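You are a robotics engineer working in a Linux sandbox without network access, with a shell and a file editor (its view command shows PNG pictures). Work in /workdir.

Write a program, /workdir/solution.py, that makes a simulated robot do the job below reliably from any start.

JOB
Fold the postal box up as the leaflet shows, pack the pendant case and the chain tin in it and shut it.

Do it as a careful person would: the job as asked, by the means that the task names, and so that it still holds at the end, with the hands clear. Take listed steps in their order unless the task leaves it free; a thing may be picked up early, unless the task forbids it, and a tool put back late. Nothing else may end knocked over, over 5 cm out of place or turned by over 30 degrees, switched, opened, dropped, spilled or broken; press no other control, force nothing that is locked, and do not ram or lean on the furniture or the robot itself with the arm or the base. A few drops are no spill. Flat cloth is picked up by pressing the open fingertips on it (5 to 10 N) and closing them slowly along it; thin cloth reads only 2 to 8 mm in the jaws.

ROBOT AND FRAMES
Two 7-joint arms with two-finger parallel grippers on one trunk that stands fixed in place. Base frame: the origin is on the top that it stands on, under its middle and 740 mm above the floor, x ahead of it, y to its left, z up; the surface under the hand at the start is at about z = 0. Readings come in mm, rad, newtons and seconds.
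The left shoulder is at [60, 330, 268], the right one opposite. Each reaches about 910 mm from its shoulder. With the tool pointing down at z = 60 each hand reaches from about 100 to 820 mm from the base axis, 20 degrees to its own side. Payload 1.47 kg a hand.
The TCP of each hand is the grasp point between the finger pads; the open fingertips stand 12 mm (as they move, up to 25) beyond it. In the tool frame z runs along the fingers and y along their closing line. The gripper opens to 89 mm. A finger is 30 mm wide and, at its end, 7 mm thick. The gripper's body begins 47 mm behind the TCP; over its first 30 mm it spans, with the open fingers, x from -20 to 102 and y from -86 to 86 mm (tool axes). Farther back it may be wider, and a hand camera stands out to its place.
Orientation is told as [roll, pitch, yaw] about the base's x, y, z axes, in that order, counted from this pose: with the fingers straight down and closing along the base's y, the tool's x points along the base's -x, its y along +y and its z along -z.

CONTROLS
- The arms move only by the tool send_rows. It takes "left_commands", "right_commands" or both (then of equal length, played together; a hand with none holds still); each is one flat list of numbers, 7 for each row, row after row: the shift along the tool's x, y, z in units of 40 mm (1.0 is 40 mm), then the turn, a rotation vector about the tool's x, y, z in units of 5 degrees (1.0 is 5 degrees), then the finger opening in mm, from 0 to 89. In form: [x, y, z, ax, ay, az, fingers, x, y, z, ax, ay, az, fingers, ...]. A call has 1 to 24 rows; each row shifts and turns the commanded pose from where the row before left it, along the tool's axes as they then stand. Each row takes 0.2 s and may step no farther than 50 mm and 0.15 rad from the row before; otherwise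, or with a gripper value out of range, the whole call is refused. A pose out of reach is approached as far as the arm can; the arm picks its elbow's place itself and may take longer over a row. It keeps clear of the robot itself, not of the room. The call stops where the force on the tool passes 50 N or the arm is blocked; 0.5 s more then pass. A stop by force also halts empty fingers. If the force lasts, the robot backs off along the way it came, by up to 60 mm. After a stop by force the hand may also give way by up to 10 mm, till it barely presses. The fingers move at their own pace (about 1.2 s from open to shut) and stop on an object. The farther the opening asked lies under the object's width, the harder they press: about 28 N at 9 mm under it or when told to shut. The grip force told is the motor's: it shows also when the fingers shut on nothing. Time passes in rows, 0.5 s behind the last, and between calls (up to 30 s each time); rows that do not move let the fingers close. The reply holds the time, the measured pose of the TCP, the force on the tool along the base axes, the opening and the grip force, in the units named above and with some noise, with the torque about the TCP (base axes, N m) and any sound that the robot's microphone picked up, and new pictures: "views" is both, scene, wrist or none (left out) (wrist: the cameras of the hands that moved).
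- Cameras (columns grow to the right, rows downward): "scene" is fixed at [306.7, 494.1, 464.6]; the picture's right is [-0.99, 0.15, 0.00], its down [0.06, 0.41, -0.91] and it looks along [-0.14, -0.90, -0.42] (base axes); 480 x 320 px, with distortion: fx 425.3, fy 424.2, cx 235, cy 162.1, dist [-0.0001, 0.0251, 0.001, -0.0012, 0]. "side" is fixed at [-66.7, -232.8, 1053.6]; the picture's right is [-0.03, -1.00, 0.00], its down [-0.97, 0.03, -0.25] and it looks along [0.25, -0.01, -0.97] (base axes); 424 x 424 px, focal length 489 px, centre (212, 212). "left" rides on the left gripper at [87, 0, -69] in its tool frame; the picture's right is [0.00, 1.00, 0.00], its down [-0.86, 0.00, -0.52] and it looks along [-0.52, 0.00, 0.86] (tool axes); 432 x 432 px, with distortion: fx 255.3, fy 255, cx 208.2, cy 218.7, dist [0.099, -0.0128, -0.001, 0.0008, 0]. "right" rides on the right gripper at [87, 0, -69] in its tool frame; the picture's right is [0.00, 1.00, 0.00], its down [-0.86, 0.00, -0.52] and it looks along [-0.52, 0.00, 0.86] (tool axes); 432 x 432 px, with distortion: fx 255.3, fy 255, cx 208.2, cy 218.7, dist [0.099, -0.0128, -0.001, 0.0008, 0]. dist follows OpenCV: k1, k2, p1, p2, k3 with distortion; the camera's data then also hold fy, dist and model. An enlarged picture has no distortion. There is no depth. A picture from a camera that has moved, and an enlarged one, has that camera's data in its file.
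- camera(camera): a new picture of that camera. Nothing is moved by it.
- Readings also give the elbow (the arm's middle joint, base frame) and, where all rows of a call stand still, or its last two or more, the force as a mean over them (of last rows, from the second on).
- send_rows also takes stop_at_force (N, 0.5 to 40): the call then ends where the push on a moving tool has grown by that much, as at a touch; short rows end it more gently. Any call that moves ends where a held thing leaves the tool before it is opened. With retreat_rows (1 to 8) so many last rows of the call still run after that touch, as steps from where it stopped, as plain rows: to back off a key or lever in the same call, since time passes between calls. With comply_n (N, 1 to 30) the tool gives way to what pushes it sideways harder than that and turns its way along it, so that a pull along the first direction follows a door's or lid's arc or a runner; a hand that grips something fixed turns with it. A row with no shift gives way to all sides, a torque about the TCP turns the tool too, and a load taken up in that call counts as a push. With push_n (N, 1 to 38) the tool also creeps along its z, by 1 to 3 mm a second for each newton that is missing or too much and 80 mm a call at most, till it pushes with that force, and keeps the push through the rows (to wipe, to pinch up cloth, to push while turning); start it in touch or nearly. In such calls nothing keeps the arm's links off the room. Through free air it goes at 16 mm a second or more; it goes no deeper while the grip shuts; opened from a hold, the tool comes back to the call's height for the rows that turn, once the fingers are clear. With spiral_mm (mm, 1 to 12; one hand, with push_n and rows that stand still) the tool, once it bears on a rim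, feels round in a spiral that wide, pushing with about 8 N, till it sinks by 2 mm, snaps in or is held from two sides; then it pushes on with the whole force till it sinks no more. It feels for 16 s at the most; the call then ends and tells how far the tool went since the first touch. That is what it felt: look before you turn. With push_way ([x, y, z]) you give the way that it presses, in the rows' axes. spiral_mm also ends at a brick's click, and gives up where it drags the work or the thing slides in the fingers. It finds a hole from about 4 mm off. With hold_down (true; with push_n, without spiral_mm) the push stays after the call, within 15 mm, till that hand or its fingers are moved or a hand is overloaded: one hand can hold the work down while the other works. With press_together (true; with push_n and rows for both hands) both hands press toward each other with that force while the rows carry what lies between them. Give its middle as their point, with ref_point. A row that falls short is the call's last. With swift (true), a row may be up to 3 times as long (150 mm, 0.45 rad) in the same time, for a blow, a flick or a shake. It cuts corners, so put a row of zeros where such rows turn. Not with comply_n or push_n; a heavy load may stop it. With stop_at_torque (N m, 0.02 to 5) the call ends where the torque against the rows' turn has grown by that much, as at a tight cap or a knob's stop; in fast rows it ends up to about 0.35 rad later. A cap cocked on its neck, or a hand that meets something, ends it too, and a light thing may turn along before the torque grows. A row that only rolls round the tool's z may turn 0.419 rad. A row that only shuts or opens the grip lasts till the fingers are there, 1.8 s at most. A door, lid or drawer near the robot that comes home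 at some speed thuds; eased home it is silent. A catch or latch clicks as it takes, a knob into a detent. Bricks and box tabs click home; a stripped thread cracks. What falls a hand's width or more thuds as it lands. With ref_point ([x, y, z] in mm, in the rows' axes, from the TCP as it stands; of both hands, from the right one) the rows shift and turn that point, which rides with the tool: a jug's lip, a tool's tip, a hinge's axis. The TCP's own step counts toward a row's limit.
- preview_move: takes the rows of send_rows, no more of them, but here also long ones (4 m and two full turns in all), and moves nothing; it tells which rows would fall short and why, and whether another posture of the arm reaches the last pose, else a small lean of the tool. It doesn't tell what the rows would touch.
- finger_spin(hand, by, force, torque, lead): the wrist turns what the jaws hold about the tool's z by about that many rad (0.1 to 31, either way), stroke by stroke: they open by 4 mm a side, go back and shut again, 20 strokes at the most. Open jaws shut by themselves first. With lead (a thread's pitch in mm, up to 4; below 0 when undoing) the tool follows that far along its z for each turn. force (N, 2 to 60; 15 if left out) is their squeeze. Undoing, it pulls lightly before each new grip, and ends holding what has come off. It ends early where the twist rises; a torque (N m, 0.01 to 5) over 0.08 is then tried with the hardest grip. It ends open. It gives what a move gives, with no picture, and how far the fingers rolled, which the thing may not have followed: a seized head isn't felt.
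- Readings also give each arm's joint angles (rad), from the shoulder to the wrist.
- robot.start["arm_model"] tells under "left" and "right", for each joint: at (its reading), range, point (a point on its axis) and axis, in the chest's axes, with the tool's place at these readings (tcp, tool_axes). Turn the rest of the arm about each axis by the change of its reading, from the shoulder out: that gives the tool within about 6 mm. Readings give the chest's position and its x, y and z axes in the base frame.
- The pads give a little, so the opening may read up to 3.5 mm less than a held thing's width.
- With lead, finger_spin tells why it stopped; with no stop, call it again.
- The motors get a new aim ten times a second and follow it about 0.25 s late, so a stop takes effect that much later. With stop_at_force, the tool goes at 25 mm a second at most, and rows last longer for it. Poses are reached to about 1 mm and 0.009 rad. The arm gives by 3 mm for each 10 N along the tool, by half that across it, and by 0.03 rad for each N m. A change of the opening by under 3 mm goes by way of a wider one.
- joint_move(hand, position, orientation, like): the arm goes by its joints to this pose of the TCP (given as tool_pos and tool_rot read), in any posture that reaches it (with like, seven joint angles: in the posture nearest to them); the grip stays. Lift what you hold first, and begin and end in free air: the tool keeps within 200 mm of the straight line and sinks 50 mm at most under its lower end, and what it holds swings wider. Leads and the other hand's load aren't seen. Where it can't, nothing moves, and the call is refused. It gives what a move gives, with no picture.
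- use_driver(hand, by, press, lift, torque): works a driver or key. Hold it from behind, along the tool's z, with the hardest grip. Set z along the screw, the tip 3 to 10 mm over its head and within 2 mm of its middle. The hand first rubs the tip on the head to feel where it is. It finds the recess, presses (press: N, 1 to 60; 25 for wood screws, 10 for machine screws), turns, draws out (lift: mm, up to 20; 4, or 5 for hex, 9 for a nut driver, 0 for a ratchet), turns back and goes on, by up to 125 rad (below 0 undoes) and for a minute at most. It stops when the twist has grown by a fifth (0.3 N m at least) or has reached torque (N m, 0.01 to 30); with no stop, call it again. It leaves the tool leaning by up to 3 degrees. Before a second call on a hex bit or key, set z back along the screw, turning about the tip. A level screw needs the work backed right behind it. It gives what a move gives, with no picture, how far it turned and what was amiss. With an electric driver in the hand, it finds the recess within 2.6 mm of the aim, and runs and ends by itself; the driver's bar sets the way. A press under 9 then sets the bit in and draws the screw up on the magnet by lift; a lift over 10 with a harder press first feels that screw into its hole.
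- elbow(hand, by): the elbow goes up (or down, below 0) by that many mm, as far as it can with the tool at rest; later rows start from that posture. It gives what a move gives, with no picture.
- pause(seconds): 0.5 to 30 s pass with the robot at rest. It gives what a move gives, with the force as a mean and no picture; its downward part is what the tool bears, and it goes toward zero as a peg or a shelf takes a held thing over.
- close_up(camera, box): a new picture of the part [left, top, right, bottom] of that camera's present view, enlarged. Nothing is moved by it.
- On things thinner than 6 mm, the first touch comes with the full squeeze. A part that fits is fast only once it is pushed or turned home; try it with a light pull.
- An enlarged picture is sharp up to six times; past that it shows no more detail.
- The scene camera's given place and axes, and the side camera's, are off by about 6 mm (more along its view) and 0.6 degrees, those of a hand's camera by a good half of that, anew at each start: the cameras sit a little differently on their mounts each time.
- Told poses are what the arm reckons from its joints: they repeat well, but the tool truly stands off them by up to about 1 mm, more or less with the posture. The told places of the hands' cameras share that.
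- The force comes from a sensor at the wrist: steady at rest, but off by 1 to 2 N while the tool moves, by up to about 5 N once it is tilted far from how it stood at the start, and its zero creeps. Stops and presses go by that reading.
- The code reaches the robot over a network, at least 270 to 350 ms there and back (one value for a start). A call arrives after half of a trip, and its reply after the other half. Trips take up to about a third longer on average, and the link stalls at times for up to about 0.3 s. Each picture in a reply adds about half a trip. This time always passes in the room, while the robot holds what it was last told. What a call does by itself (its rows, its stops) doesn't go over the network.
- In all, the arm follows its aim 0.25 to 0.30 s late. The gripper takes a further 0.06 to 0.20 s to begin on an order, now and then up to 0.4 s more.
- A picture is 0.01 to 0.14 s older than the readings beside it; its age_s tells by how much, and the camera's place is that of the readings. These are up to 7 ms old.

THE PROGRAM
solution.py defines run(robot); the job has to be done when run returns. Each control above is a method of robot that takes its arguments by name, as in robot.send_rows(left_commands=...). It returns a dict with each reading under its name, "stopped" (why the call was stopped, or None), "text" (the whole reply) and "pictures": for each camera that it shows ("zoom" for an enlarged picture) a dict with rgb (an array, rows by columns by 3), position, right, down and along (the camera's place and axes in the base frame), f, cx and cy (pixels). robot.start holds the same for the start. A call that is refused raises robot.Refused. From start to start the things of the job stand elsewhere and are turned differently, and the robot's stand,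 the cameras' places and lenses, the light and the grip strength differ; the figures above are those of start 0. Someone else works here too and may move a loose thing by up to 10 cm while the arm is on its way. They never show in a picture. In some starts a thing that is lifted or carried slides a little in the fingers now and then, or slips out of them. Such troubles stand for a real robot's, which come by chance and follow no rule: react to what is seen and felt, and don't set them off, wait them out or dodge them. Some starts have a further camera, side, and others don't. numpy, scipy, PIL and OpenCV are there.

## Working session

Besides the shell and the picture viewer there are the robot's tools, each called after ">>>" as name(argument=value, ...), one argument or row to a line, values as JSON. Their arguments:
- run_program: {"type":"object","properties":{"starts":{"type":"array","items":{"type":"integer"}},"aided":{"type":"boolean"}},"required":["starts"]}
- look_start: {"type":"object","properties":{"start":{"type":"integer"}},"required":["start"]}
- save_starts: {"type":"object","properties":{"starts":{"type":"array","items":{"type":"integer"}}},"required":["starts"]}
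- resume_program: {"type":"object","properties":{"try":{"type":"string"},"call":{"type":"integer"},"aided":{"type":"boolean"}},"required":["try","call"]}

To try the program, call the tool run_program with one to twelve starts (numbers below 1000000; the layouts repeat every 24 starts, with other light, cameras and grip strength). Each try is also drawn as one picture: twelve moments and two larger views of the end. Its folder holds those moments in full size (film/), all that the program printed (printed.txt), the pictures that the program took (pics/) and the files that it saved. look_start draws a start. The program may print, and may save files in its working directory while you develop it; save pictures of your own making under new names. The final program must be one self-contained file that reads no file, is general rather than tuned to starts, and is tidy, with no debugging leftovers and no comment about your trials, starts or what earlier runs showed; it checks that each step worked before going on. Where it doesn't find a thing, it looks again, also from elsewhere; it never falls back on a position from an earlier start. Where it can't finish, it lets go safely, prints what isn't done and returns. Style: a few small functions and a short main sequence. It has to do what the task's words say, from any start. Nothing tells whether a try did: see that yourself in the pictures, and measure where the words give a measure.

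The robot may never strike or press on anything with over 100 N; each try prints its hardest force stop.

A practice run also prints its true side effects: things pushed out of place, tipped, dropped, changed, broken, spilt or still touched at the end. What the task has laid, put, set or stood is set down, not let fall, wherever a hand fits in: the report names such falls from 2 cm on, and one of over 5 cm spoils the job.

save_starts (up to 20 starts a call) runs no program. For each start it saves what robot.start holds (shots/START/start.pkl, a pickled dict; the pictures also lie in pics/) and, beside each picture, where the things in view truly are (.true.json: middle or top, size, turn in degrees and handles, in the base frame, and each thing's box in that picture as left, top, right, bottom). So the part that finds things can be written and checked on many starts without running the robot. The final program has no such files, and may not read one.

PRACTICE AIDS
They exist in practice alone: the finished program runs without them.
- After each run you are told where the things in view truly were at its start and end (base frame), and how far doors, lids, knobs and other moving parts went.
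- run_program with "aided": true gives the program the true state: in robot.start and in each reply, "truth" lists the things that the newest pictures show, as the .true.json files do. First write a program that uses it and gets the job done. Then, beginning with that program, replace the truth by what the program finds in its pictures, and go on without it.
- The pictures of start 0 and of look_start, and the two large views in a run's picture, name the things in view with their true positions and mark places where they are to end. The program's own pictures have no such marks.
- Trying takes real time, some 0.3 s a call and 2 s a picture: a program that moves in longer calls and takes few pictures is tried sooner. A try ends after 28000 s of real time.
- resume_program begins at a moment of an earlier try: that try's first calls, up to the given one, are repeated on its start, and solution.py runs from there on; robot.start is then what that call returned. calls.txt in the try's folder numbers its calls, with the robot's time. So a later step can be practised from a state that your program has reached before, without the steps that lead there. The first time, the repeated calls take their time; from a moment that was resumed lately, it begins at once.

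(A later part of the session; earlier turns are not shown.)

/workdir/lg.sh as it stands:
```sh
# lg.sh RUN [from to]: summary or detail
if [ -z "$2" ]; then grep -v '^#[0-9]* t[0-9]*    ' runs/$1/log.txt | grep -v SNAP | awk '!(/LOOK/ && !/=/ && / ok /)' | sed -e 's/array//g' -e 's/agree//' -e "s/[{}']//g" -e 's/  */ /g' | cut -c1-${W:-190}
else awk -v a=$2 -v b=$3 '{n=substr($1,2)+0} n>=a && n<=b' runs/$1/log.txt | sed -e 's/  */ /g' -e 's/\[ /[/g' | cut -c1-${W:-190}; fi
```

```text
truly, at the start (base frame, mm): postal box middle [172.0, 146.0, 2.0], turned -87.0 degrees; pendant case middle [214.0, -80.0, 19.0], turned 68.0 degrees; postal box inside top [174.0, 146.0, 3.0], turned -87.0 degrees; chain tin middle [301.0, -115.0, 18.0], turned 68.0 degrees; postal box leaflet middle [595.0, 167.0, 133.0], turned -90.0 degrees; postal box right lid wing middle [369.0, 55.0, 2.0], turned to 0.0 degrees (shut 90.0, open 0.0); postal box left lid wing middle [359.0, 257.0, 2.0], turned to 0.0 degrees (shut 90.0, open 0.0); postal box lid middle [361.0, 156.0, 2.0], turned to 0.0 degrees (shut 90.0, open 0.0); postal box lid flap middle [448.0, 161.0, 2.0], turned to 0.0 degrees (shut 90.0, open 0.0); postal box left back ear middle [263.0, 263.0, 2.0], turned to 0.0 degrees (shut 90.0, open 0.0); postal box back wall middle [269.0, 151.0, 2.0], turned to -0.0 degrees (shut 90.0, open 0.0); order board middle [258.0, -97.0, 5.0], turned 68.0 degrees; postal box right back ear middle [274.0, 40.0, 2.0], turned to 0.0 degrees (shut 90.0, open 0.0); postal box left side middle [166.0, 258.0, 2.0], turned to -0.0 degrees (shut 90.0, open 0.0); postal box right side middle [178.0, 34.0, 2.0], turned to -0.0 degrees (shut 90.0, open 0.0); postal box left front ear middle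 [69.0, 253.0, 2.0], turned to -0.0 degrees (shut 90.0, open 0.0)
truly, at the end (base frame, mm): postal box middle [286.0, 377.0, 2.0], turned -178.0 degrees; pendant case middle [214.0, -80.0, 19.0], turned 68.0 degrees; postal box inside top [286.0, 375.0, 3.0], turned -178.0 degrees; chain tin middle [301.0, -115.0, 18.0], turned 68.0 degrees; postal box inner wall middle [283.0, 465.0, 56.0], turned to 50.0 degrees (shut 90.0, open 0.0); postal box left back ear middle [347.0, 308.0, 27.0], turned to 84.9 degrees (shut 90.0, open 0.0); postal box right back ear middle [231.0, 304.0, 27.0], turned to 85.7 degrees (shut 90.0, open 0.0); postal box left side middle [372.0, 380.0, 27.0], turned to 90.7 degrees (shut 90.0, open 0.0); postal box right side middle [200.0, 374.0, 27.0], turned to 90.6 degrees (shut 90.0, open 0.0); postal box wall top middle [282.0, 486.0, 39.0], turned to 53.8 degrees (shut 90.0, open 0.0); postal box left front ear middle [340.0, 449.0, 27.0], turned to 87.3 degrees (shut 90.0, open 0.0); postal box right front ear middle [227.0, 444.0, 27.0], turned to 87.2 degrees (shut 90.0, open 0.0); postal box front wall middle [283.0, 468.0, 19.0], turned to 41.4 degrees (shut 90.0, open 0.0); postal box back wall middle [290.0, 280.0, 2.0], turned to 0.0 degrees (shut 90.0, open 0.0); postal box lid middle [293.0, 188.0, 2.0], turned to 0.0 degrees (shut 90.0, open 0.0); postal box left lid wing middle [395.0, 189.0, 2.0], turned to 0.1 degrees (shut 90.0, open 0.0)
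truly, parts that move: postal box right lid wing turns from 90 (shut) to 0 (open) degrees: 0 at the start, 0 to 0.1 on the way, 0.1 at the end; postal box left lid wing turns from 90 (shut) to 0 (open) degrees: 0 at the start, 0 to 0.1 on the way, 0.1 at the end; postal box lid turns from 90 (shut) to 0 (open) degrees: 0 at the start, -0.4 to 0.1 on the way, 0 at the end; postal box lid flap turns from 90 (shut) to 0 (open) degrees: 0 at the start, 0 to 0 on the way, 0 at the end; postal box left back ear turns from 90 (shut) to 0 (open) degrees: 0 at the start, -63.8 to 164.8 on the way, 84.9 at the end; postal box back wall turns from 90 (shut) to 0 (open) degrees: -0 at the start, -0.2 to 0.4 on the way, 0 at the end; postal box right back ear turns from 90 (shut) to 0 (open) degrees: 0 at the start, -53.7 to 166.6 on the way, 85.7 at the end; postal box left side turns from 90 (shut) to 0 (open) degrees: -0 at the start, -0 to 156.3 on the way, 90.7 at the end
anew: the fingers do not hold what they should
anew: the fingers do not hold what they should
anew: stopped in row 6 (left hand): the force on the tool passed its limit at 56 N (the readings are from after the stop); the commanded pose is now the measured one
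anew: the fingers do not hold what they should
giving up, dev limit; not done: inner wall, right wing, left wing, flap, back wall, pendant case, chain tin, lid, lid's edge

start 5: the program ran to its end; ended at 792 s after 398 calls; force stops 0; side effects: none; picture: runs/037_start5/film.png
truly, at the start (base frame, mm): postal box middle [176.0, 151.0, 2.0], turned -62.0 degrees; pendant case middle [227.0, -252.0, 19.0], turned 158.0 degrees; postal box inside top [178.0, 152.0, 3.0], turned -62.0 degrees; chain tin middle [262.0, -164.0, 18.0], turned 158.0 degrees; postal box leaflet middle [570.0, 59.0, 133.0], turned -89.0 degrees; order board middle [245.0, -208.0, 5.0], turned 158.0 degrees; postal box right lid wing middle [394.0, 153.0, 2.0], turned to 0.0 degrees (shut 90.0, open 0.0); postal box right back ear middle [315.0, 98.0, 2.0], turned to 0.0 degrees (shut 90.0, open 0.0); postal box lid middle [343.0, 241.0, 2.0], turned to 0.0 degrees (shut 90.0, open 0.0); postal box back wall middle [262.0, 197.0, 2.0], turned to -0.0 degrees (shut 90.0, open 0.0); postal box lid flap middle [420.0, 283.0, 2.0], turned to 0.0 degrees (shut 90.0, open 0.0); postal box right side middle [229.0, 52.0, 2.0], turned to -0.0 degrees (shut 90.0, open 0.0); postal box left lid wing middle [297.0, 332.0, 2.0], turned to 0.0 degrees (shut 90.0, open 0.0); postal box left back ear middle [208.0, 296.0, 2.0], turned to 0.0 degrees (shut 90.0, open 0.0); postal box right front ear middle [144.0, 6.0, 2.0], turned to -0.0 degrees (shut 90.0, open 0.0); postal box left side middle [123.0, 250.0, 2.0], turned to -0.0 degrees (shut 90.0, open 0.0)
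truly, at the end (base frame, mm): postal box middle [313.0, 320.0, 2.0], turned -175.0 degrees; pendant case middle [227.0, -252.0, 19.0], turned 158.0 degrees; postal box inside top [313.0, 318.0, 3.0], turned -175.0 degrees; chain tin middle [262.0, -164.0, 18.0], turned 158.0 degrees; postal box left back ear middle [377.0, 255.0, 27.0], turned to 85.2 degrees (shut 90.0, open 0.0); postal box right back ear middle [261.0, 245.0, 28.0], turned to 86.2 degrees (shut 90.0, open 0.0); postal box left side middle [399.0, 328.0, 27.0], turned to 89.5 degrees (shut 90.0, open 0.0); postal box right side middle [226.0, 312.0, 27.0], turned to 88.5 degrees (shut 90.0, open 0.0); postal box left front ear middle [364.0, 395.0, 27.0], turned to 86.2 degrees (shut 90.0, open 0.0); postal box right front ear middle [249.0, 385.0, 28.0], turned to 85.9 degrees (shut 90.0, open 0.0); postal box wall top middle [303.0, 431.0, 38.0], turned to -11.9 degrees (shut 90.0, open 0.0); postal box front wall middle [305.0, 410.0, 19.0], turned to 43.4 degrees (shut 90.0, open 0.0); postal box back wall middle [322.0, 223.0, 2.0], turned to 0.0 degrees (shut 90.0, open 0.0); postal box inner wall middle [301.0, 451.0, 22.0], turned to -77.4 degrees (shut 90.0, open 0.0); postal box lid middle [330.0, 131.0, 2.0], turned to -0.0 degrees (shut 90.0, open 0.0); polishing cloth middle [336.0, 696.0, 17.0], its own corners [[271.0, 756.0, 12.0], [248.0, 683.0, 10.0], [398.0, 677.0, 1.0], [387.0, 793.0, 1.0]], 25% lying open
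truly, parts that move: postal box right lid wing turns from 90 (shut) to 0 (open) degrees: 0 at the start, 0 to 0.2 on the way, 0.2 at the end; postal box right back ear turns from 90 (shut) to 0 (open) degrees: 0 at the start, -63.8 to 168 on the way, 86.2 at the end; postal box lid turns from 90 (shut) to 0 (open) degrees: 0 at the start, -0.2 to 0.3 on the way, -0 at the end; postal box back wall turns from 90 (shut) to 0 (open) degrees: -0 at the start, -0.3 to 13.4 on the way, 0 at the end; postal box lid flap turns from 90 (shut) to 0 (open) degrees: 0 at the start, 0 to 0 on the way, -0 at the end; postal box right side turns from 90 (shut) to 0 (open) degrees: -0 at the start, -0 to 156.3 on the way, 88.5 at the end; postal box left lid wing turns from 90 (shut) to 0 (open) degrees: 0 at the start, 0 to 0.1 on the way, 0.1 at the end; postal box left back ear turns from 90 (shut) to 0 (open) degrees: 0 at the start, -61 to 166.1 on the way, 85.2 at the end
anew: the fingers do not hold what they should
anew: the fingers do not hold what they should
anew: the fingers do not hold what they should
anew: the fingers do not hold what they should
anew: the box has been moved
giving up, dev limit; not done: inner wall, right wing, left wing, flap, back wall, pendant case, chain tin, lid, lid's edge

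start 6: the program ran to its end; ended at 1271 s after 651 calls; force stops 2, the hardest at 50 N; side effects: none; picture: runs/037_start6/film.png
truly, at the start (base frame, mm): postal box middle [125.0, 140.0, 2.0], turned -89.0 degrees; pendant case middle [218.0, -125.0, 19.0], turned -78.0 degrees; postal box inside top [127.0, 140.0, 3.0], turned -89.0 degrees; chain tin middle [127.0, -145.0, 18.0], turned -78.0 degrees; postal box leaflet middle [550.0, 91.0, 133.0], turned -87.0 degrees; postal box right lid wing middle [319.0, 41.0, 2.0], turned to 0.0 degrees (shut 90.0, open 0.0); postal box left lid wing middle [316.0, 244.0, 2.0], turned to 0.0 degrees (shut 90.0, open 0.0); postal box right back ear middle [224.0, 29.0, 2.0], turned to 0.0 degrees (shut 90.0, open 0.0); order board middle [172.0, -135.0, 5.0], turned -78.0 degrees; postal box left back ear middle [220.0, 253.0, 2.0], turned to 0.0 degrees (shut 90.0, open 0.0); postal box lid flap middle [402.0, 144.0, 2.0], turned to 0.0 degrees (shut 90.0, open 0.0); postal box lid middle [315.0, 143.0, 2.0], turned to 0.0 degrees (shut 90.0, open 0.0); postal box back wall middle [223.0, 141.0, 2.0], turned to -0.0 degrees (shut 90.0, open 0.0); postal box right side middle [127.0, 28.0, 2.0], turned to -0.0 degrees (shut 90.0, open 0.0); postal box left side middle [124.0, 252.0, 2.0], turned to -0.0 degrees (shut 90.0, open 0.0)
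truly, at the end (base frame, mm): postal box middle [303.0, 133.0, 2.0], turned 6.0 degrees; pendant case middle [343.0, 140.0, 13.0], turned 96.0 degrees; postal box inside top [303.0, 135.0, 3.0], turned 6.0 degrees; chain tin middle [265.0, 134.0, 12.0], turned 78.0 degrees; postal box wall top middle [310.0, 65.0, 52.0], turned to 92.5 degrees (shut 90.0, open 0.0); postal box lid middle [302.0, 140.0, 52.0], turned to 92.8 degrees (shut 90.0, open 0.0); postal box lid flap middle [309.0, 73.0, 31.0], turned to 86.9 degrees (shut 90.0, open 0.0); postal box inner wall middle [310.0, 69.0, 27.0], turned to 86.7 degrees (shut 90.0, open 0.0); postal box front wall middle [311.0, 62.0, 27.0], turned to 89.5 degrees (shut 90.0, open 0.0); postal box right front ear middle [367.0, 71.0, 27.0], turned to 89.6 degrees (shut 90.0, open 0.0); postal box left front ear middle [253.0, 59.0, 27.0], turned to 89.6 degrees (shut 90.0, open 0.0); postal box right lid wing middle [384.0, 146.0, 33.0], turned to 89.8 degrees (shut 90.0, open 0.0); postal box left lid wing middle [223.0, 129.0, 33.0], turned to 96.0 degrees (shut 90.0, open 0.0); postal box right side middle [389.0, 142.0, 27.0], turned to 89.6 degrees (shut 90.0, open 0.0); postal box left side middle [217.0, 124.0, 27.0], turned to 90.0 degrees (shut 90.0, open 0.0); postal box back wall middle [295.0, 205.0, 27.0], turned to 87.5 degrees (shut 90.0, open 0.0)
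truly, parts that move: postal box right lid wing turns from 90 (shut) to 0 (open) degrees: 0 at the start, 0 to 168.8 on the way, 89.8 at the end; postal box left lid wing turns from 90 (shut) to 0 (open) degrees: 0 at the start, 0 to 169.4 on the way, 96 at the end; postal box right back ear turns from 90 (shut) to 0 (open) degrees: 0 at the start, -68 to 162.7 on the way, 89.4 at the end; postal box left back ear turns from 90 (shut) to 0 (open) degrees: 0 at the start, -60.9 to 169.9 on the way, 89.5 at the end; postal box lid flap turns from 90 (shut) to 0 (open) degrees: 0 at the start, 0 to 102.3 on the way, 86.9 at the end; postal box lid turns from 90 (shut) to 0 (open) degrees: 0 at the start, -11.8 to 92.8 on the way, 92.8 at the end; postal box back wall turns from 90 (shut) to 0 (open) degrees: -0 at the start, -1.5 to 90.5 on the way, 87.5 at the end; postal box right side turns from 90 (shut) to 0 (open) degrees: -0 at the start, -0 to 157.6 on the way, 89.6 at the end
anew: stopped in row 8 (left hand): the force on the tool passed its limit at 50 N (the readings are from after the stop); the commanded pose is now the measured one
anew: stopped in row 19 (left hand): the force on the tool passed its limit at 50 N (the readings are from after the stop); the commanded pose is now the measured one

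start 8: the program ran to its end; ended at 744 s after 374 calls; force stops 1, the hardest at 57 N; side effects: none; picture: runs/037_start8/film.png
truly, at the start (base frame, mm): postal box middle [193.0, 130.0, 2.0], turned -55.0 degrees; pendant case middle [284.0, -104.0, 19.0], turned -64.0 degrees; postal box inside top [194.0, 131.0, 3.0], turned -55.0 degrees; chain tin middle [200.0, -145.0, 18.0], turned -64.0 degrees; postal box leaflet middle [580.0, 154.0, 133.0], turned -85.0 degrees; postal box lid flap middle [420.0, 288.0, 2.0], turned to 0.0 degrees (shut 90.0, open 0.0); postal box right lid wing middle [408.0, 157.0, 2.0], turned to 0.0 degrees (shut 90.0, open 0.0); postal box lid middle [348.0, 238.0, 2.0], turned to 0.0 degrees (shut 90.0, open 0.0); order board middle [242.0, -124.0, 5.0], turned -64.0 degrees; postal box left lid wing middle [293.0, 323.0, 2.0], turned to 0.0 degrees (shut 90.0, open 0.0); postal box back wall middle [273.0, 186.0, 2.0], turned to -0.0 degrees (shut 90.0, open 0.0); postal box right back ear middle [336.0, 94.0, 2.0], turned to 0.0 degrees (shut 90.0, open 0.0); postal box right side middle [256.0, 38.0, 2.0], turned to -0.0 degrees (shut 90.0, open 0.0); postal box right front ear middle [176.0, -17.0, 2.0], turned to -0.0 degrees (shut 90.0, open 0.0); postal box left back ear middle [208.0, 278.0, 2.0], turned to 0.0 degrees (shut 90.0, open 0.0)
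truly, at the end (base frame, mm): postal box middle [309.0, 348.0, 2.0], turned -176.0 degrees; pendant case middle [284.0, -104.0, 19.0], turned -64.0 degrees; postal box inside top [309.0, 346.0, 3.0], turned -176.0 degrees; chain tin middle [200.0, -145.0, 18.0], turned -64.0 degrees; postal box inner wall middle [303.0, 437.0, 57.0], turned to 49.6 degrees (shut 90.0, open 0.0); postal box left back ear middle [371.0, 281.0, 27.0], turned to 85.6 degrees (shut 90.0, open 0.0); postal box left side middle [395.0, 353.0, 27.0], turned to 90.7 degrees (shut 90.0, open 0.0); postal box right back ear middle [256.0, 273.0, 27.0], turned to 85.7 degrees (shut 90.0, open 0.0); postal box right side middle [223.0, 342.0, 27.0], turned to 90.5 degrees (shut 90.0, open 0.0); postal box left front ear middle [361.0, 421.0, 27.0], turned to 87.3 degrees (shut 90.0, open 0.0); postal box wall top middle [302.0, 457.0, 39.0], turned to 51.5 degrees (shut 90.0, open 0.0); postal box right front ear middle [247.0, 413.0, 27.0], turned to 87.1 degrees (shut 90.0, open 0.0); postal box front wall middle [303.0, 438.0, 19.0], turned to 41.5 degrees (shut 90.0, open 0.0); postal box back wall middle [316.0, 250.0, 2.0], turned to 0.0 degrees (shut 90.0, open 0.0); postal box lid middle [322.0, 159.0, 2.0], turned to -0.0 degrees (shut 90.0, open 0.0); postal box left lid wing middle [423.0, 163.0, 2.0], turned to 0.2 degrees (shut 90.0, open 0.0)
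truly, parts that move: postal box lid flap turns from 90 (shut) to 0 (open) degrees: 0 at the start, 0 to 0 on the way, 0 at the end; postal box right lid wing turns from 90 (shut) to 0 (open) degrees: 0 at the start, 0 to 0.2 on the way, 0.2 at the end; postal box lid turns from 90 (shut) to 0 (open) degrees: 0 at the start, -0.4 to 0.1 on the way, -0 at the end; postal box left lid wing turns from 90 (shut) to 0 (open) degrees: 0 at the start, 0 to 0.2 on the way, 0.2 at the end; postal box back wall turns from 90 (shut) to 0 (open) degrees: -0 at the start, -0.2 to 0.4 on the way, 0 at the end; postal box right back ear turns from 90 (shut) to 0 (open) degrees: 0 at the start, -54.4 to 166.6 on the way, 85.7 at the end; postal box right side turns from 90 (shut) to 0 (open) degrees: -0 at the start, -0 to 153.5 on the way, 90.5 at the end; postal box right front ear turns from 90 (shut) to 0 (open) degrees: -0 at the start, -54.5 to 167.1 on the way, 87.1 at the end
anew: the fingers do not hold what they should
anew: stopped in row 5 (left hand): the force on the tool passed its limit at 57 N (the readings are from after the stop); the commanded pose is now the measured one
anew: the fingers do not hold what they should
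anew: the fingers do not hold what they should
giving up, dev limit; not done: inner wall, right wing, left wing, flap, back wall, pendant case, chain tin, lid, lid's edge

start 9: the program ran to its end; ended at 953 s after 478 calls; force stops 0; side effects: none; picture: runs/037_start9/film.png
truly, at the start (base frame, mm): postal box middle [160.0, 141.0, 2.0], turned -114.0 degrees; pendant case middle [259.0, -211.0, 19.0], turned -76.0 degrees; postal box inside top [162.0, 140.0, 3.0], turned -114.0 degrees; chain tin middle [167.0, -233.0, 18.0], turned -76.0 degrees; postal box left lid wing middle [377.0, 157.0, 2.0], turned to 0.0 degrees (shut 90.0, open 0.0); postal box leaflet middle [588.0, -12.0, 133.0], turned -88.0 degrees; postal box lid flap middle [414.0, 30.0, 2.0], turned to 0.0 degrees (shut 90.0, open 0.0); postal box lid middle [334.0, 65.0, 2.0], turned to 0.0 degrees (shut 90.0, open 0.0); postal box left back ear middle [294.0, 205.0, 2.0], turned to 0.0 degrees (shut 90.0, open 0.0); postal box back wall middle [250.0, 102.0, 2.0], turned to -0.0 degrees (shut 90.0, open 0.0); postal box right lid wing middle [296.0, -29.0, 2.0], turned to 0.0 degrees (shut 90.0, open 0.0); order board middle [213.0, -222.0, 5.0], turned -76.0 degrees; postal box left side middle [205.0, 244.0, 2.0], turned to -0.0 degrees (shut 90.0, open 0.0); postal box right back ear middle [204.0, -1.0, 2.0], turned to 0.0 degrees (shut 90.0, open 0.0); postal box right side middle [116.0, 38.0, 2.0], turned to -0.0 degrees (shut 90.0, open 0.0); postal box left front ear middle [116.0, 282.0, 2.0], turned to -0.0 degrees (shut 90.0, open 0.0)
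truly, at the end (base frame, mm): postal box middle [337.0, 23.0, 2.0], turned -4.0 degrees; pendant case middle [378.0, 24.0, 13.0], turned 86.0 degrees; postal box inside top [337.0, 25.0, 3.0], turned -4.0 degrees; chain tin middle [296.0, 31.0, 12.0], turned 70.0 degrees; postal box wall top middle [333.0, -45.0, 53.0], turned to 90.3 degrees (shut 90.0, open 0.0); postal box lid middle [338.0, 30.0, 52.0], turned to 92.6 degrees (shut 90.0, open 0.0); postal box lid flap middle [333.0, -37.0, 31.0], turned to 86.4 degrees (shut 90.0, open 0.0); postal box inner wall middle [333.0, -41.0, 27.0], turned to 89.6 degrees (shut 90.0, open 0.0); postal box front wall middle [332.0, -48.0, 27.0], turned to 89.5 degrees (shut 90.0, open 0.0); postal box right front ear middle [390.0, -49.0, 27.0], turned to 89.6 degrees (shut 90.0, open 0.0); postal box left front ear middle [276.0, -41.0, 27.0], turned to 89.6 degrees (shut 90.0, open 0.0); postal box left lid wing middle [258.0, 33.0, 33.0], turned to 95.3 degrees (shut 90.0, open 0.0); postal box right lid wing middle [419.0, 22.0, 33.0], turned to 90.6 degrees (shut 90.0, open 0.0); postal box right side middle [424.0, 17.0, 27.0], turned to 89.9 degrees (shut 90.0, open 0.0); postal box left side middle [251.0, 29.0, 27.0], turned to 89.9 degrees (shut 90.0, open 0.0); postal box back wall middle [342.0, 96.0, 27.0], turned to 87.5 degrees (shut 90.0, open 0.0)
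truly, parts that move: postal box left lid wing turns from 90 (shut) to 0 (open) degrees: 0 at the start, 0 to 168.9 on the way, 95.3 at the end; postal box lid flap turns from 90 (shut) to 0 (open) degrees: 0 at the start, 0 to 101.1 on the way, 86.4 at the end; postal box lid turns from 90 (shut) to 0 (open) degrees: 0 at the start, -8.7 to 92.7 on the way, 92.6 at the end; postal box left back ear turns from 90 (shut) to 0 (open) degrees: 0 at the start, -58.1 to 164.7 on the way, 89.5 at the end; postal box back wall turns from 90 (shut) to 0 (open) degrees: -0 at the start, -0.5 to 90.5 on the way, 87.5 at the end; postal box right lid wing turns from 90 (shut) to 0 (open) degrees: 0 at the start, 0 to 171 on the way, 90.6 at the end; postal box left side turns from 90 (shut) to 0 (open) degrees: -0 at the start, -0 to 154.6 on the way, 89.9 at the end; postal box right back ear turns from 90 (shut) to 0 (open) degrees: 0 at the start, -58.1 to 165.7 on the way, 89.5 at the end

start 10: the program ran to its end; ended at 982 s after 543 calls; force stops 0; side effects: none; picture: runs/037_start10/film.png
truly, at the start (base frame, mm): postal box middle [207.0, 289.0, 2.0], turned -1.0 degrees; pendant case middle [227.0, -50.0, 19.0], turned -92.0 degrees; postal box inside top [207.0, 290.0, 3.0], turned -1.0 degrees; chain tin middle [133.0, -48.0, 18.0], turned -92.0 degrees; postal box leaflet middle [573.0, 122.0, 133.0], turned -86.0 degrees; postal box right lid wing middle [312.0, 479.0, 2.0], turned to 0.0 degrees (shut 90.0, open 0.0); postal box right back ear middle [321.0, 383.0, 2.0], turned to 0.0 degrees (shut 90.0, open 0.0); postal box lid middle [211.0, 478.0, 2.0], turned to 0.0 degrees (shut 90.0, open 0.0); postal box right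 side middle [319.0, 286.0, 2.0], turned to -0.0 degrees (shut 90.0, open 0.0); postal box lid flap middle [213.0, 565.0, 2.0], turned to 0.0 degrees (shut 90.0, open 0.0); postal box back wall middle [209.0, 386.0, 2.0], turned to -0.0 degrees (shut 90.0, open 0.0); postal box right front ear middle [317.0, 189.0, 2.0], turned to -0.0 degrees (shut 90.0, open 0.0); postal box left lid wing middle [110.0, 483.0, 2.0], turned to 0.0 degrees (shut 90.0, open 0.0); postal box inner wall middle [203.0, 134.0, 2.0], turned to -0.0 degrees (shut 90.0, open 0.0); order board middle [180.0, -49.0, 5.0], turned -92.0 degrees; polishing cloth middle [336.0, 796.0, 17.0], its own corners [[271.0, 856.0, 12.0], [248.0, 783.0, 10.0], [398.0, 777.0, 1.0], [387.0, 893.0, 1.0]], 25% lying open
truly, at the end (base frame, mm): postal box middle [321.0, 114.0, 2.0], turned 7.0 degrees; postal box inside top [321.0, 116.0, 3.0], turned 7.0 degrees; chain tin middle [283.0, 112.0, 12.0], turned -55.0 degrees; postal box wall top middle [329.0, 46.0, 53.0], turned to 89.4 degrees (shut 90.0, open 0.0); postal box lid middle [320.0, 121.0, 52.0], turned to 92.7 degrees (shut 90.0, open 0.0); postal box lid flap middle [328.0, 54.0, 31.0], turned to 86.4 degrees (shut 90.0, open 0.0); postal box inner wall middle [329.0, 50.0, 27.0], turned to 90.3 degrees (shut 90.0, open 0.0); postal box front wall middle [330.0, 43.0, 27.0], turned to 89.5 degrees (shut 90.0, open 0.0); postal box right front ear middle [386.0, 53.0, 27.0], turned to 89.6 degrees (shut 90.0, open 0.0); postal box left lid wing middle [240.0, 109.0, 33.0], turned to 93.8 degrees (shut 90.0, open 0.0); postal box right lid wing middle [402.0, 128.0, 33.0], turned to 90.3 degrees (shut 90.0, open 0.0); postal box right side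 middle [407.0, 125.0, 27.0], turned to 89.4 degrees (shut 90.0, open 0.0); postal box left side middle [235.0, 104.0, 27.0], turned to 89.9 degrees (shut 90.0, open 0.0); postal box back wall middle [312.0, 186.0, 27.0], turned to 87.5 degrees (shut 90.0, open 0.0); postal box right back ear middle [370.0, 189.0, 27.0], turned to 89.4 degrees (shut 90.0, open 0.0); postal box left back ear middle [255.0, 175.0, 27.0], turned to 89.5 degrees (shut 90.0, open 0.0)
truly, parts that move: postal box right lid wing turns from 90 (shut) to 0 (open) degrees: 0 at the start, 0 to 168.4 on the way, 90.3 at the end; postal box right back ear turns from 90 (shut) to 0 (open) degrees: 0 at the start, -59 to 162.1 on the way, 89.4 at the end; postal box lid turns from 90 (shut) to 0 (open) degrees: 0 at the start, -11.1 to 92.7 on the way, 92.7 at the end; postal box right side turns from 90 (shut) to 0 (open) degrees: -0 at the start, -0 to 154.8 on the way, 89.4 at the end; postal box lid flap turns from 90 (shut) to 0 (open) degrees: 0 at the start, 0 to 101.6 on the way, 86.4 at the end; postal box back wall turns from 90 (shut) to 0 (open) degrees: -0 at the start, -0.8 to 90.5 on the way, 87.5 at the end; postal box right front ear turns from 90 (shut) to 0 (open) degrees: -0 at the start, -59 to 165.9 on the way, 89.6 at the end; postal box left lid wing turns from 90 (shut) to 0 (open) degrees: 0 at the start, 0 to 166.9 on the way, 93.8 at the end

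start 11: the program ran to its end; ended at 926 s after 455 calls; force stops 0; side effects: none; picture: runs/037_start11/film.png
truly, at the start (base frame, mm): postal box middle [231.0, 139.0, 2.0], turned -20.0 degrees; pendant case middle [220.0, -180.0, 19.0], turned -89.0 degrees; postal box inside top [232.0, 141.0, 3.0], turned -20.0 degrees; chain tin middle [126.0, -181.0, 18.0], turned -89.0 degrees; postal box right lid wing middle [393.0, 285.0, 2.0], turned to 0.0 degrees (shut 90.0, open 0.0); postal box right back ear middle [370.0, 192.0, 2.0], turned to 0.0 degrees (shut 90.0, open 0.0); postal box leaflet middle [571.0, 47.0, 133.0], turned -95.0 degrees; postal box lid middle [296.0, 317.0, 2.0], turned to 0.0 degrees (shut 90.0, open 0.0); postal box back wall middle [265.0, 231.0, 2.0], turned to -0.0 degrees (shut 90.0, open 0.0); postal box right side middle [337.0, 101.0, 2.0], turned to -0.0 degrees (shut 90.0, open 0.0); postal box lid flap middle [326.0, 399.0, 2.0], turned to 0.0 degrees (shut 90.0, open 0.0); postal box right front ear middle [303.0, 9.0, 2.0], turned to -0.0 degrees (shut 90.0, open 0.0); postal box left lid wing middle [202.0, 355.0, 2.0], turned to 0.0 degrees (shut 90.0, open 0.0); postal box left back ear middle [159.0, 269.0, 2.0], turned to 0.0 degrees (shut 90.0, open 0.0); order board middle [173.0, -181.0, 5.0], turned -89.0 degrees; postal box left side middle [126.0, 178.0, 2.0], turned to -0.0 degrees (shut 90.0, open 0.0)
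truly, at the end (base frame, mm): postal box middle [326.0, 130.0, 2.0], turned 2.0 degrees; pendant case middle [361.0, 132.0, 13.0], turned 91.0 degrees; postal box inside top [326.0, 132.0, 3.0], turned 2.0 degrees; chain tin middle [290.0, 130.0, 12.0], turned -87.0 degrees; postal box wall top middle [328.0, 62.0, 52.0], turned to 92.4 degrees (shut 90.0, open 0.0); postal box lid middle [325.0, 137.0, 52.0], turned to 92.7 degrees (shut 90.0, open 0.0); postal box lid flap middle [328.0, 70.0, 31.0], turned to 86.9 degrees (shut 90.0, open 0.0); postal box inner wall middle [328.0, 66.0, 27.0], turned to 86.8 degrees (shut 90.0, open 0.0); postal box front wall middle [328.0, 58.0, 27.0], turned to 89.5 degrees (shut 90.0, open 0.0); postal box right front ear middle [386.0, 64.0, 27.0], turned to 89.6 degrees (shut 90.0, open 0.0); postal box left front ear middle [271.0, 60.0, 27.0], turned to 89.6 degrees (shut 90.0, open 0.0); postal box right lid wing middle [407.0, 137.0, 33.0], turned to 90.3 degrees (shut 90.0, open 0.0); postal box left lid wing middle [245.0, 131.0, 33.0], turned to 95.5 degrees (shut 90.0, open 0.0); postal box right side middle [412.0, 133.0, 27.0], turned to 89.7 degrees (shut 90.0, open 0.0); postal box left side middle [239.0, 127.0, 27.0], turned to 90.0 degrees (shut 90.0, open 0.0); postal box back wall middle [323.0, 203.0, 27.0], turned to 87.5 degrees (shut 90.0, open 0.0)
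truly, parts that move: postal box right lid wing turns from 90 (shut) to 0 (open) degrees: 0 at the start, 0 to 169 on the way, 90.3 at the end; postal box right back ear turns from 90 (shut) to 0 (open) degrees: 0 at the start, -54.6 to 163.5 on the way, 89.4 at the end; postal box lid turns from 90 (shut) to 0 (open) degrees: 0 at the start, -10.1 to 92.7 on the way, 92.7 at the end; postal box back wall turns from 90 (shut) to 0 (open) degrees: -0 at the start, -0.8 to 90.5 on the way, 87.5 at the end; postal box right side turns from 90 (shut) to 0 (open) degrees: -0 at the start, -0 to 153.5 on the way, 89.7 at the end; postal box lid flap turns from 90 (shut) to 0 (open) degrees: 0 at the start, 0 to 102.8 on the way, 86.9 at the end; postal box right front ear turns from 90 (shut) to 0 (open) degrees: -0 at the start, -54.7 to 161.7 on the way, 89.6 at the end; postal box left lid wing turns from 90 (shut) to 0 (open) degrees: 0 at the start, 0 to 169.5 on the way, 95.5 at the end

start 13: the program ran to its end; ended at 804 s after 422 calls; force stops 1, the hardest at 58 N; side effects: none; picture: runs/037_start13/film.png
truly, at the start (base frame, mm): postal box middle [145.0, 136.0, 2.0], turned 75.0 degrees; pendant case middle [206.0, 528.0, 19.0], turned -36.0 degrees; postal box inside top [143.0, 136.0, 3.0], turned 75.0 degrees; chain tin middle [151.0, 452.0, 18.0], turned -36.0 degrees; postal box inner wall middle [294.0, 96.0, 2.0], turned to -0.0 degrees (shut 90.0, open 0.0); postal box wall top middle [267.0, 103.0, 2.0], turned to -0.0 degrees (shut 90.0, open 0.0); postal box front wall middle [239.0, 111.0, 2.0], turned to -0.0 degrees (shut 90.0, open 0.0); postal box right front ear middle [268.0, 219.0, 2.0], turned to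 -0.0 degrees (shut 90.0, open 0.0); postal box left front ear middle [210.0, 2.0, 2.0], turned to -0.0 degrees (shut 90.0, open 0.0); postal box right side middle [174.0, 244.0, 2.0], turned to -0.0 degrees (shut 90.0, open 0.0); postal box left side middle [116.0, 27.0, 2.0], turned to -0.0 degrees (shut 90.0, open 0.0); order board middle [179.0, 490.0, 5.0], turned -36.0 degrees
truly, at the end (base frame, mm): postal box middle [201.0, -73.0, 2.0], turned 101.0 degrees; pendant case middle [206.0, 528.0, 19.0], turned -36.0 degrees; postal box inside top [200.0, -73.0, 3.0], turned 101.0 degrees; chain tin middle [151.0, 452.0, 18.0], turned -36.0 degrees; postal box inner wall middle [288.0, -55.0, 57.0], turned to 48.7 degrees (shut 90.0, open 0.0); postal box right back ear middle [120.0, -30.0, 27.0], turned to 83.0 degrees (shut 90.0, open 0.0); postal box left back ear middle [142.0, -145.0, 28.0], turned to 82.6 degrees (shut 90.0, open 0.0); postal box right side middle [184.0, 12.0, 27.0], turned to 90.2 degrees (shut 90.0, open 0.0); postal box left side middle [218.0, -158.0, 27.0], turned to 88.1 degrees (shut 90.0, open 0.0); postal box right front ear middle [259.0, -3.0, 27.0], turned to 86.8 degrees (shut 90.0, open 0.0); postal box left front ear middle [281.0, -116.0, 28.0], turned to 86.5 degrees (shut 90.0, open 0.0); postal box wall top middle [309.0, -51.0, 39.0], turned to 54.5 degrees (shut 90.0, open 0.0); postal box front wall middle [290.0, -55.0, 18.0], turned to 41.1 degrees (shut 90.0, open 0.0); postal box back wall middle [106.0, -92.0, 2.0], turned to 0.0 degrees (shut 90.0, open 0.0); postal box lid middle [16.0, -110.0, 2.0], turned to -0.0 degrees (shut 90.0, open 0.0); postal box right lid wing middle [-7.0, -11.0, 2.0], turned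 to 0.1 degrees (shut 90.0, open 0.0)
truly, parts that move: postal box inner wall turns from 90 (shut) to 0 (open) degrees: -0 at the start, -1.3 to 79.7 on the way, 48.7 at the end; postal box wall top turns from 90 (shut) to 0 (open) degrees: -0 at the start, -1.1 to 97.4 on the way, 54.5 at the end; postal box front wall turns from 90 (shut) to 0 (open) degrees: -0 at the start, -0.1 to 90.5 on the way, 41.1 at the end; postal box right front ear turns from 90 (shut) to 0 (open) degrees: -0 at the start, -56.5 to 161.7 on the way, 86.8 at the end; postal box left front ear turns from 90 (shut) to 0 (open) degrees: -0 at the start, -31.7 to 167.4 on the way, 86.5 at the end; postal box right side turns from 90 (shut) to 0 (open) degrees: -0 at the start, -0 to 154.1 on the way, 90.2 at the end; postal box left side turns from 90 (shut) to 0 (open) degrees: -0 at the start, -0 to 147.7 on the way, 88.1 at the end; postal box right back ear turns from 90 (shut) to 0 (open) degrees: 0 at the start, -56.5 to 161.5 on the way, 83 at the end
anew: the fingers do not hold what they should
anew: stopped in row 7 (left hand): the force on the tool passed its limit at 58 N (the readings are from after the stop); the commanded pose is now the measured one
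anew: the fingers do not hold what they should
anew: the fingers do not hold what they should
giving up, dev limit; not done: inner wall, right wing, left wing, flap, back wall, pendant case, chain tin, lid, lid's edge

start 15: the program ran to its end; ended at 734 s after 375 calls; force stops 0; side effects: none; picture: runs/037_start15/film.png
truly, at the start (base frame, mm): postal box middle [150.0, 135.0, 2.0], turned -94.0 degrees; pendant case middle [224.0, -185.0, 19.0], turned -123.0 degrees; postal box inside top [151.0, 135.0, 3.0], turned -94.0 degrees; chain tin middle [146.0, -133.0, 18.0], turned -123.0 degrees; postal box leaflet middle [603.0, 85.0, 133.0], turned -89.0 degrees; postal box lid flap middle [426.0, 118.0, 2.0], turned to 0.0 degrees (shut 90.0, open 0.0); postal box lid middle [339.0, 123.0, 2.0], turned to 0.0 degrees (shut 90.0, open 0.0); postal box right lid wing middle [335.0, 22.0, 2.0], turned to 0.0 degrees (shut 90.0, open 0.0); postal box left lid wing middle [348.0, 224.0, 2.0], turned to 0.0 degrees (shut 90.0, open 0.0); postal box back wall middle [247.0, 129.0, 2.0], turned to -0.0 degrees (shut 90.0, open 0.0); postal box right back ear middle [239.0, 17.0, 2.0], turned to 0.0 degrees (shut 90.0, open 0.0); postal box left back ear middle [253.0, 241.0, 2.0], turned to 0.0 degrees (shut 90.0, open 0.0); order board middle [185.0, -159.0, 5.0], turned -123.0 degrees; postal box right side middle [143.0, 23.0, 2.0], turned to -0.0 degrees (shut 90.0, open 0.0); postal box left side middle [157.0, 247.0, 2.0], turned to -0.0 degrees (shut 90.0, open 0.0)
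truly, at the end (base frame, mm): postal box middle [335.0, 203.0, 2.0], turned 7.0 degrees; pendant case middle [224.0, -185.0, 19.0], turned -123.0 degrees; postal box inside top [335.0, 205.0, 3.0], turned 7.0 degrees; chain tin middle [146.0, -133.0, 18.0], turned -123.0 degrees; postal box inner wall middle [346.0, 113.0, 58.0], turned to 41.2 degrees (shut 90.0, open 0.0); postal box right back ear middle [384.0, 280.0, 27.0], turned to 83.8 degrees (shut 90.0, open 0.0); postal box left back ear middle [270.0, 267.0, 27.0], turned to 84.2 degrees (shut 90.0, open 0.0); postal box right side middle [421.0, 213.0, 27.0], turned to 90.6 degrees (shut 90.0, open 0.0); postal box left side middle [250.0, 193.0, 27.0], turned to 90.7 degrees (shut 90.0, open 0.0); postal box right front ear middle [400.0, 140.0, 27.0], turned to 87.2 degrees (shut 90.0, open 0.0); postal box wall top middle [348.0, 94.0, 39.0], turned to 56.8 degrees (shut 90.0, open 0.0); postal box left front ear middle [287.0, 127.0, 27.0], turned to 87.2 degrees (shut 90.0, open 0.0); postal box front wall middle [346.0, 113.0, 18.0], turned to 41.0 degrees (shut 90.0, open 0.0); postal box back wall middle [324.0, 300.0, 2.0], turned to -0.0 degrees (shut 90.0, open 0.0); order board middle [185.0, -159.0, 5.0], turned -123.0 degrees; postal box lid middle [314.0, 391.0, 2.0], turned to 0.0 degrees (shut 90.0, open 0.0)
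truly, parts that move: postal box lid flap turns from 90 (shut) to 0 (open) degrees: 0 at the start, 0 to 0 on the way, -0 at the end; postal box lid turns from 90 (shut) to 0 (open) degrees: 0 at the start, -0.2 to 0.1 on the way, 0 at the end; postal box right lid wing turns from 90 (shut) to 0 (open) degrees: 0 at the start, 0 to 0.4 on the way, 0.3 at the end; postal box left lid wing turns from 90 (shut) to 0 (open) degrees: 0 at the start, 0 to 0.1 on the way, 0.1 at the end; postal box back wall turns from 90 (shut) to 0 (open) degrees: -0 at the start, -0.1 to 0.3 on the way, -0 at the end; postal box right back ear turns from 90 (shut) to 0 (open) degrees: 0 at the start, -53.2 to 162.2 on the way, 83.8 at the end; postal box left back ear turns from 90 (shut) to 0 (open) degrees: 0 at the start, -60.8 to 163.4 on the way, 84.2 at the end; postal box right side turns from 90 (shut) to 0 (open) degrees: -0 at the start, -0 to 153.1 on the way, 90.6 at the end
anew: the front wall is not folded far enough
anew: the fingers do not hold what they should
anew: the fingers do not hold what they should
anew: the fingers do not hold what they should
giving up, dev limit; not done: inner wall, right wing, left wing, flap, back wall, pendant case, chain tin, lid, lid's edge
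```

```bash
cd /workdir; cat v/dry.txt; for s in 2 4 11; do n=$(grep -m1 'ACT roll_front' runs/037_start$s/log.txt | cut -d' ' -f1 | tr -d '#'); echo "== $s"; W=150 ./lg.sh 037_start$s $n $((n+17)); done
```

```text
16: cpu 90 sim 802 calls 465 Dl Dl Dl Dl Dl Dl rs:r@[246. 387. -78.] ls:l Sr lfe:l@[264. 86. 102.] rfe:l lbe:l Sr rbe:l@[307. 246. 372.] fw:r iw:r f:l Sl rw:r@[186. 166. 634.] lw:l Sl bw:l@[326. 166. 725.] ct:r pc:l l:l le:l
18: cpu 93 sim 809 calls 461 Dl Dl Dl Dl Dl Dl rs:r@[271. 390. -64.] ls:l Sr lbe:l@[270. 130. 109.] lfe:l rfe:l Sr rbe:l@[309. 231. 371.] fw:r iw:r f:l Sl lw:r@[369. 71. 394.] rw:l Sl bw:l@[348. 111. 724.] pc:l ct:l l:l le:l
22: cpu 247 sim 770 calls 421 rs:r@[168. 151. -90.] Sr ls:r@[247. 133. -0.] rfe:r rbe:l Sr lbe:r@[227. 233. 128.] lfe:l fw:l Sl iw:l@[286. 394. 188.] f:r rw:r Sl lw:r@[288. -26. 368.] bw:l ct:l pc:l Sr l:l@[327. 134. 367.] le:l
23: cpu 263 sim 796 calls 433 Dr Dr rs:r@[193. 116. -55.] Sl ls:r@[251. 36. 102.] rfe:r lfe:l lbe:l rbe:r Sr fw:l@[332. 137. 184.] iw:l f:r rw:l Sr lw:r@[332. 157. 529.] bw:r pc:r ct:l Sr l:r@[353. -4. 544.] le:l
   tight {('reach', 'rows'): (4, 'back wall')}
== 2
#252 t535 jo r [0.4 36.4 114.6] F[-0.2 -1.1 0.1] g0.0 e1 
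#252 t535 ACT roll_front {} left {'lean': 27, 'camera': 0, 'flip': 180}
#253 t536 se r [0.1 36. 114.8] F[-0.1 -1.1 0.1] g0.0 e0 
#254 t538 se r [0.1 36.2 18. ] F[-0.3 -1.2 0.4] g0.0 e0 
#255 t540 se r [-0.1 35.8 8.8] F[-5. 3.7 31.4] g0.0 e10 
#256 t541 se r [-0.2 35.9 8.8] F[1.2 2.7 29.6] g0.0 e13 
#257 t542 se l [-0.3 -206.2 149.9] F[-0. -0.2 -0.3] g49.6 e0 r [-0.2 35.9 8.8] F[1.1 3. 29.6] g0.0 e13 
#258 t544 se l [0. -206.5 49.4] F[-0.2 -0.4 -0.4] g49.6 e0 r [-0.2 35.9 8.8] F[1.2 2.6 30.1] g0.0 e13 
#259 t550 se l [0. -132.6 61.4] F[-0.5 -0.8 -0.3] g49.6 e0 r [-0.2 35.7 8.8] F[1. 2.4 29.7] g0.0 e13 
#260 t556 se l [-0.8 -57. 41.1] F[0. -1.4 3.1] g44.0 e1 r [-0.2 35.6 8.8] F[0.7 2.3 30.1] g0.0 e13 
#261 t557 se l [-1.2 -57.4 36.2] F[0.7 -0.8 4.2] g44.0 e2 r [-0.2 35.6 8.8] F[0.8 2.1 29.8] g0.0 e13 
#262 t559 se r [0.4 7. 9.6] F[-0.6 -0.9 -0.1] g0.0 e0 
#263 t561 se r [-0.2 7. 8.7] F[-4.4 1. 33.5] g0.0 e12 
#264 t562 se r [-0.2 7. 8.8] F[-0.1 0.3 27.8] g0.0 e12 
#265 t565 se l [-1.7 -64.3 14.7] F[-2.4 0.4 2.9] g23.2 e2 r [-0.2 7. 8.8] F[-0.3 0.3 28.3] g0.0 e12 
#266 t566 se l [-1.8 -64.8 15.1] F[-3. 2.3 0.5] g22.0 e4 r [-0.2 7. 8.8] F[-0.3 0.1 28.1] g0.0 e12 
#267 t567 se l [-1.8 -64.9 15.1] F[-3. 2.4 -0.2] g22.0 e4 r [-0.1 7. 8.8] F[-0.2 -0.1 28. ] g0.0 e12 
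#267 t567 !! Upset the fingers do not hold what they should
#268 t569 se l [-1.9 -64.6 17.5] F[-0.1 0.4 1.5] g47.6 e4 r [-0.1 7. 8.8] F[-0.2 0. 27.7] g0.0 e12 
#269 t572 se l [-1.4 -65.5 114.6] F[-0.4 -0. -0.5] g47.2 e1 r [-0.1 7. 8.8] F[-0.3 0.1 27.6] g0.0 e12 
== 4
#225 t456 LOOK 2 ok [275.3 388.7 182. ] err [-0.6 2.6 0. ] agree 148 0 
#225 t456 ACT roll_front {} left {'lean': 27, 'camera': 0, 'flip': 0}
#226 t458 se r [0.2 35.5 114.4] F[-0.2 0.5 0.2] g0.0 e1 
#227 t460 se r [-0.4 35.7 17.7] F[0. 0.5 0.2] g0.0 e0 
#228 t463 se r [-0.4 35.7 9.2] F[0.8 5.4 24.7] g0.0 e23 
#229 t464 se r [-0.5 35.8 9.3] F[0.4 3.6 32. ] g0.0 e32 
#230 t466 se l [0.3 -206.2 150.5] F[-0.2 -0.2 0.2] g50.0 e1 r [-0.5 35.7 9.3] F[0.4 3.6 32. ] g0.0 e32 
#231 t467 se l [0.2 -206.5 50. ] F[-0.2 -0.1 -0.1] g50.0 e1 r [-0.5 35.7 9.3] F[0.3 3.5 32. ] g0.0 e32 
#232 t473 se l [-0.1 -132.6 61.8] F[0.2 -1. -0.4] g50.0 e0 r [-0.5 35.7 9.3] F[0.3 3.4 32. ] g0.0 e32 
#233 t479 se l [-0.5 -57.3 40.9] F[0.2 -1.1 3.4] g44.7 e1 r [-0.5 35.6 9.3] F[0.1 3.2 31.7] g0.0 e32 
#234 t481 se l [-0.6 -58.7 36.1] F[1. -0.5 4.8] g45.1 e2 r [-0.5 35.6 9.3] F[0.2 3.1 31.7] g0.0 e32 
#235 t483 se r [-0.2 6.8 9.9] F[-0.3 0.5 0.2] g0.0 e0 
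#236 t486 se r [-0.4 6.7 9.4] F[0.2 2.7 27.5] g0.0 e30 
#237 t489 se l [-1.4 -65.1 13.8] F[-4. 1. 1.4] g23.1 e1 r [-0.4 6.7 9.4] F[0.2 2.5 27.4] g0.0 e30 
#238 t490 se l [-1.3 -65.5 13.7] F[-5.1 6.6 0. ] g22.5 e3 r [-0.3 6.6 9.4] F[0.3 2.2 27.2] g0.0 e30 
#239 t492 se l [-1.2 -65.8 13.8] F[-4.8 6.6 0.5] g22.5 e3 r [-0.2 6.4 9.4] F[0.2 1.9 27.3] g0.0 e30 
#239 t492 !! Upset the fingers do not hold what they should
#240 t494 se l [-1.2 -66.1 16.2] F[-0.4 0.4 1.5] g47.2 e2 r [-0.2 6.3 9.4] F[0.2 1.8 27.2] g0.0 e30 
#241 t497 se l [-0.6 -66.4 114.5] F[-0.2 -0.2 0. ] g47.2 e1 r [-0.2 6.3 9.4] F[0.1 1.7 27.2] g0.0 e30 
#242 t500 se r [-0.2 6.5 114.8] F[-0.3 0.3 -0.3] g0.0 e0 
== 11
#206 t430 LOOK 2 ok [267.2 216.9 122. ] err [-1.1 1.4 -0.2] agree 63 4 
#206 t430 ACT roll_front {} left {'lean': 35, 'camera': 0, 'flip': 0}
#207 t433 se r [-0.5 36.2 115.7] F[-0.1 -0. 0.6] g0.0 e1 
#208 t434 se r [-0.1 36.1 19.7] F[-0. -0.2 0.8] g0.0 e0 
#209 t437 se r [0.2 36.3 10.8] F[-1.3 4. 23.5] g0.0 e16 
#210 t438 se r [0.1 36.3 10.7] F[-1.1 5.2 34.6] g0.0 e23 
#211 t439 se l [0.5 -206.3 150.2] F[0.3 0.5 -0.8] g50.1 e1 r [0.2 36.3 10.7] F[-1.1 5. 34.4] g0.0 e23 
#212 t441 se l [-0.4 -206.6 49.4] F[0.3 0.4 -0.6] g50.1 e1 r [0.2 36.3 10.7] F[-0.9 4.9 34.4] g0.0 e23 
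#213 t446 se l [-0.6 -133.7 62. ] F[0.2 -0.7 -0.3] g49.5 e1 r [0.3 36.1 10.7] F[-0.8 4.9 34.4] g0.0 e23 
#214 t452 se l [-0.1 -57. 41.2] F[-0.4 -1. 3.4] g44.4 e1 r [0.2 36. 10.7] F[-0.9 4.6 34.2] g0.0 e23 
#215 t454 se l [-0.3 -58.4 36.2] F[-0.2 -0.7 4.5] g44.7 e2 r [0.3 36. 10.7] F[-0.7 4.6 34.1] g0.0 e23 
#216 t456 se r [-0. 6.4 11.9] F[0.1 -0.3 0.6] g0.0 e1 
#217 t458 se r [-0.8 7. 11.1] F[-1.3 1.5 27.3] g0.0 e20 
#218 t461 se l [-0.7 -63.5 12.9] F[-2.3 3.2 1.9] g23.7 e2 q3=0.3 r [-0.7 7. 11.1] F[-0.7 0.8 26.6] g0.0 e20 
#219 t462 se l [-0.5 -65.7 13.4] F[-3.6 4.5 2.9] g19.5 e2 q3=0.3 r [-0.6 6.9 11.1] F[0.5 -0.1 26.4] g0.0 e20 
#220 t464 se l [-0.2 -68.1 14.1] F[-1. -0.5 2.8] g14.4 e0 q3=0.3 r [-0.6 6.9 11.1] F[0.4 -0. 26.3] g0.0 e20 
#221 t466 se r [-0.5 7. 24.2] F[0.4 -0. 0.7] g0.0 e1 
#222 t468 se r [-0.3 64.7 106.6] F[-0. -0.2 0.6] g0.0 e1 
#223 t469 se l [0.2 -68.3 14. ] F[1.9 1.5 20.6] g9.3 e7 q3=0.3 
```

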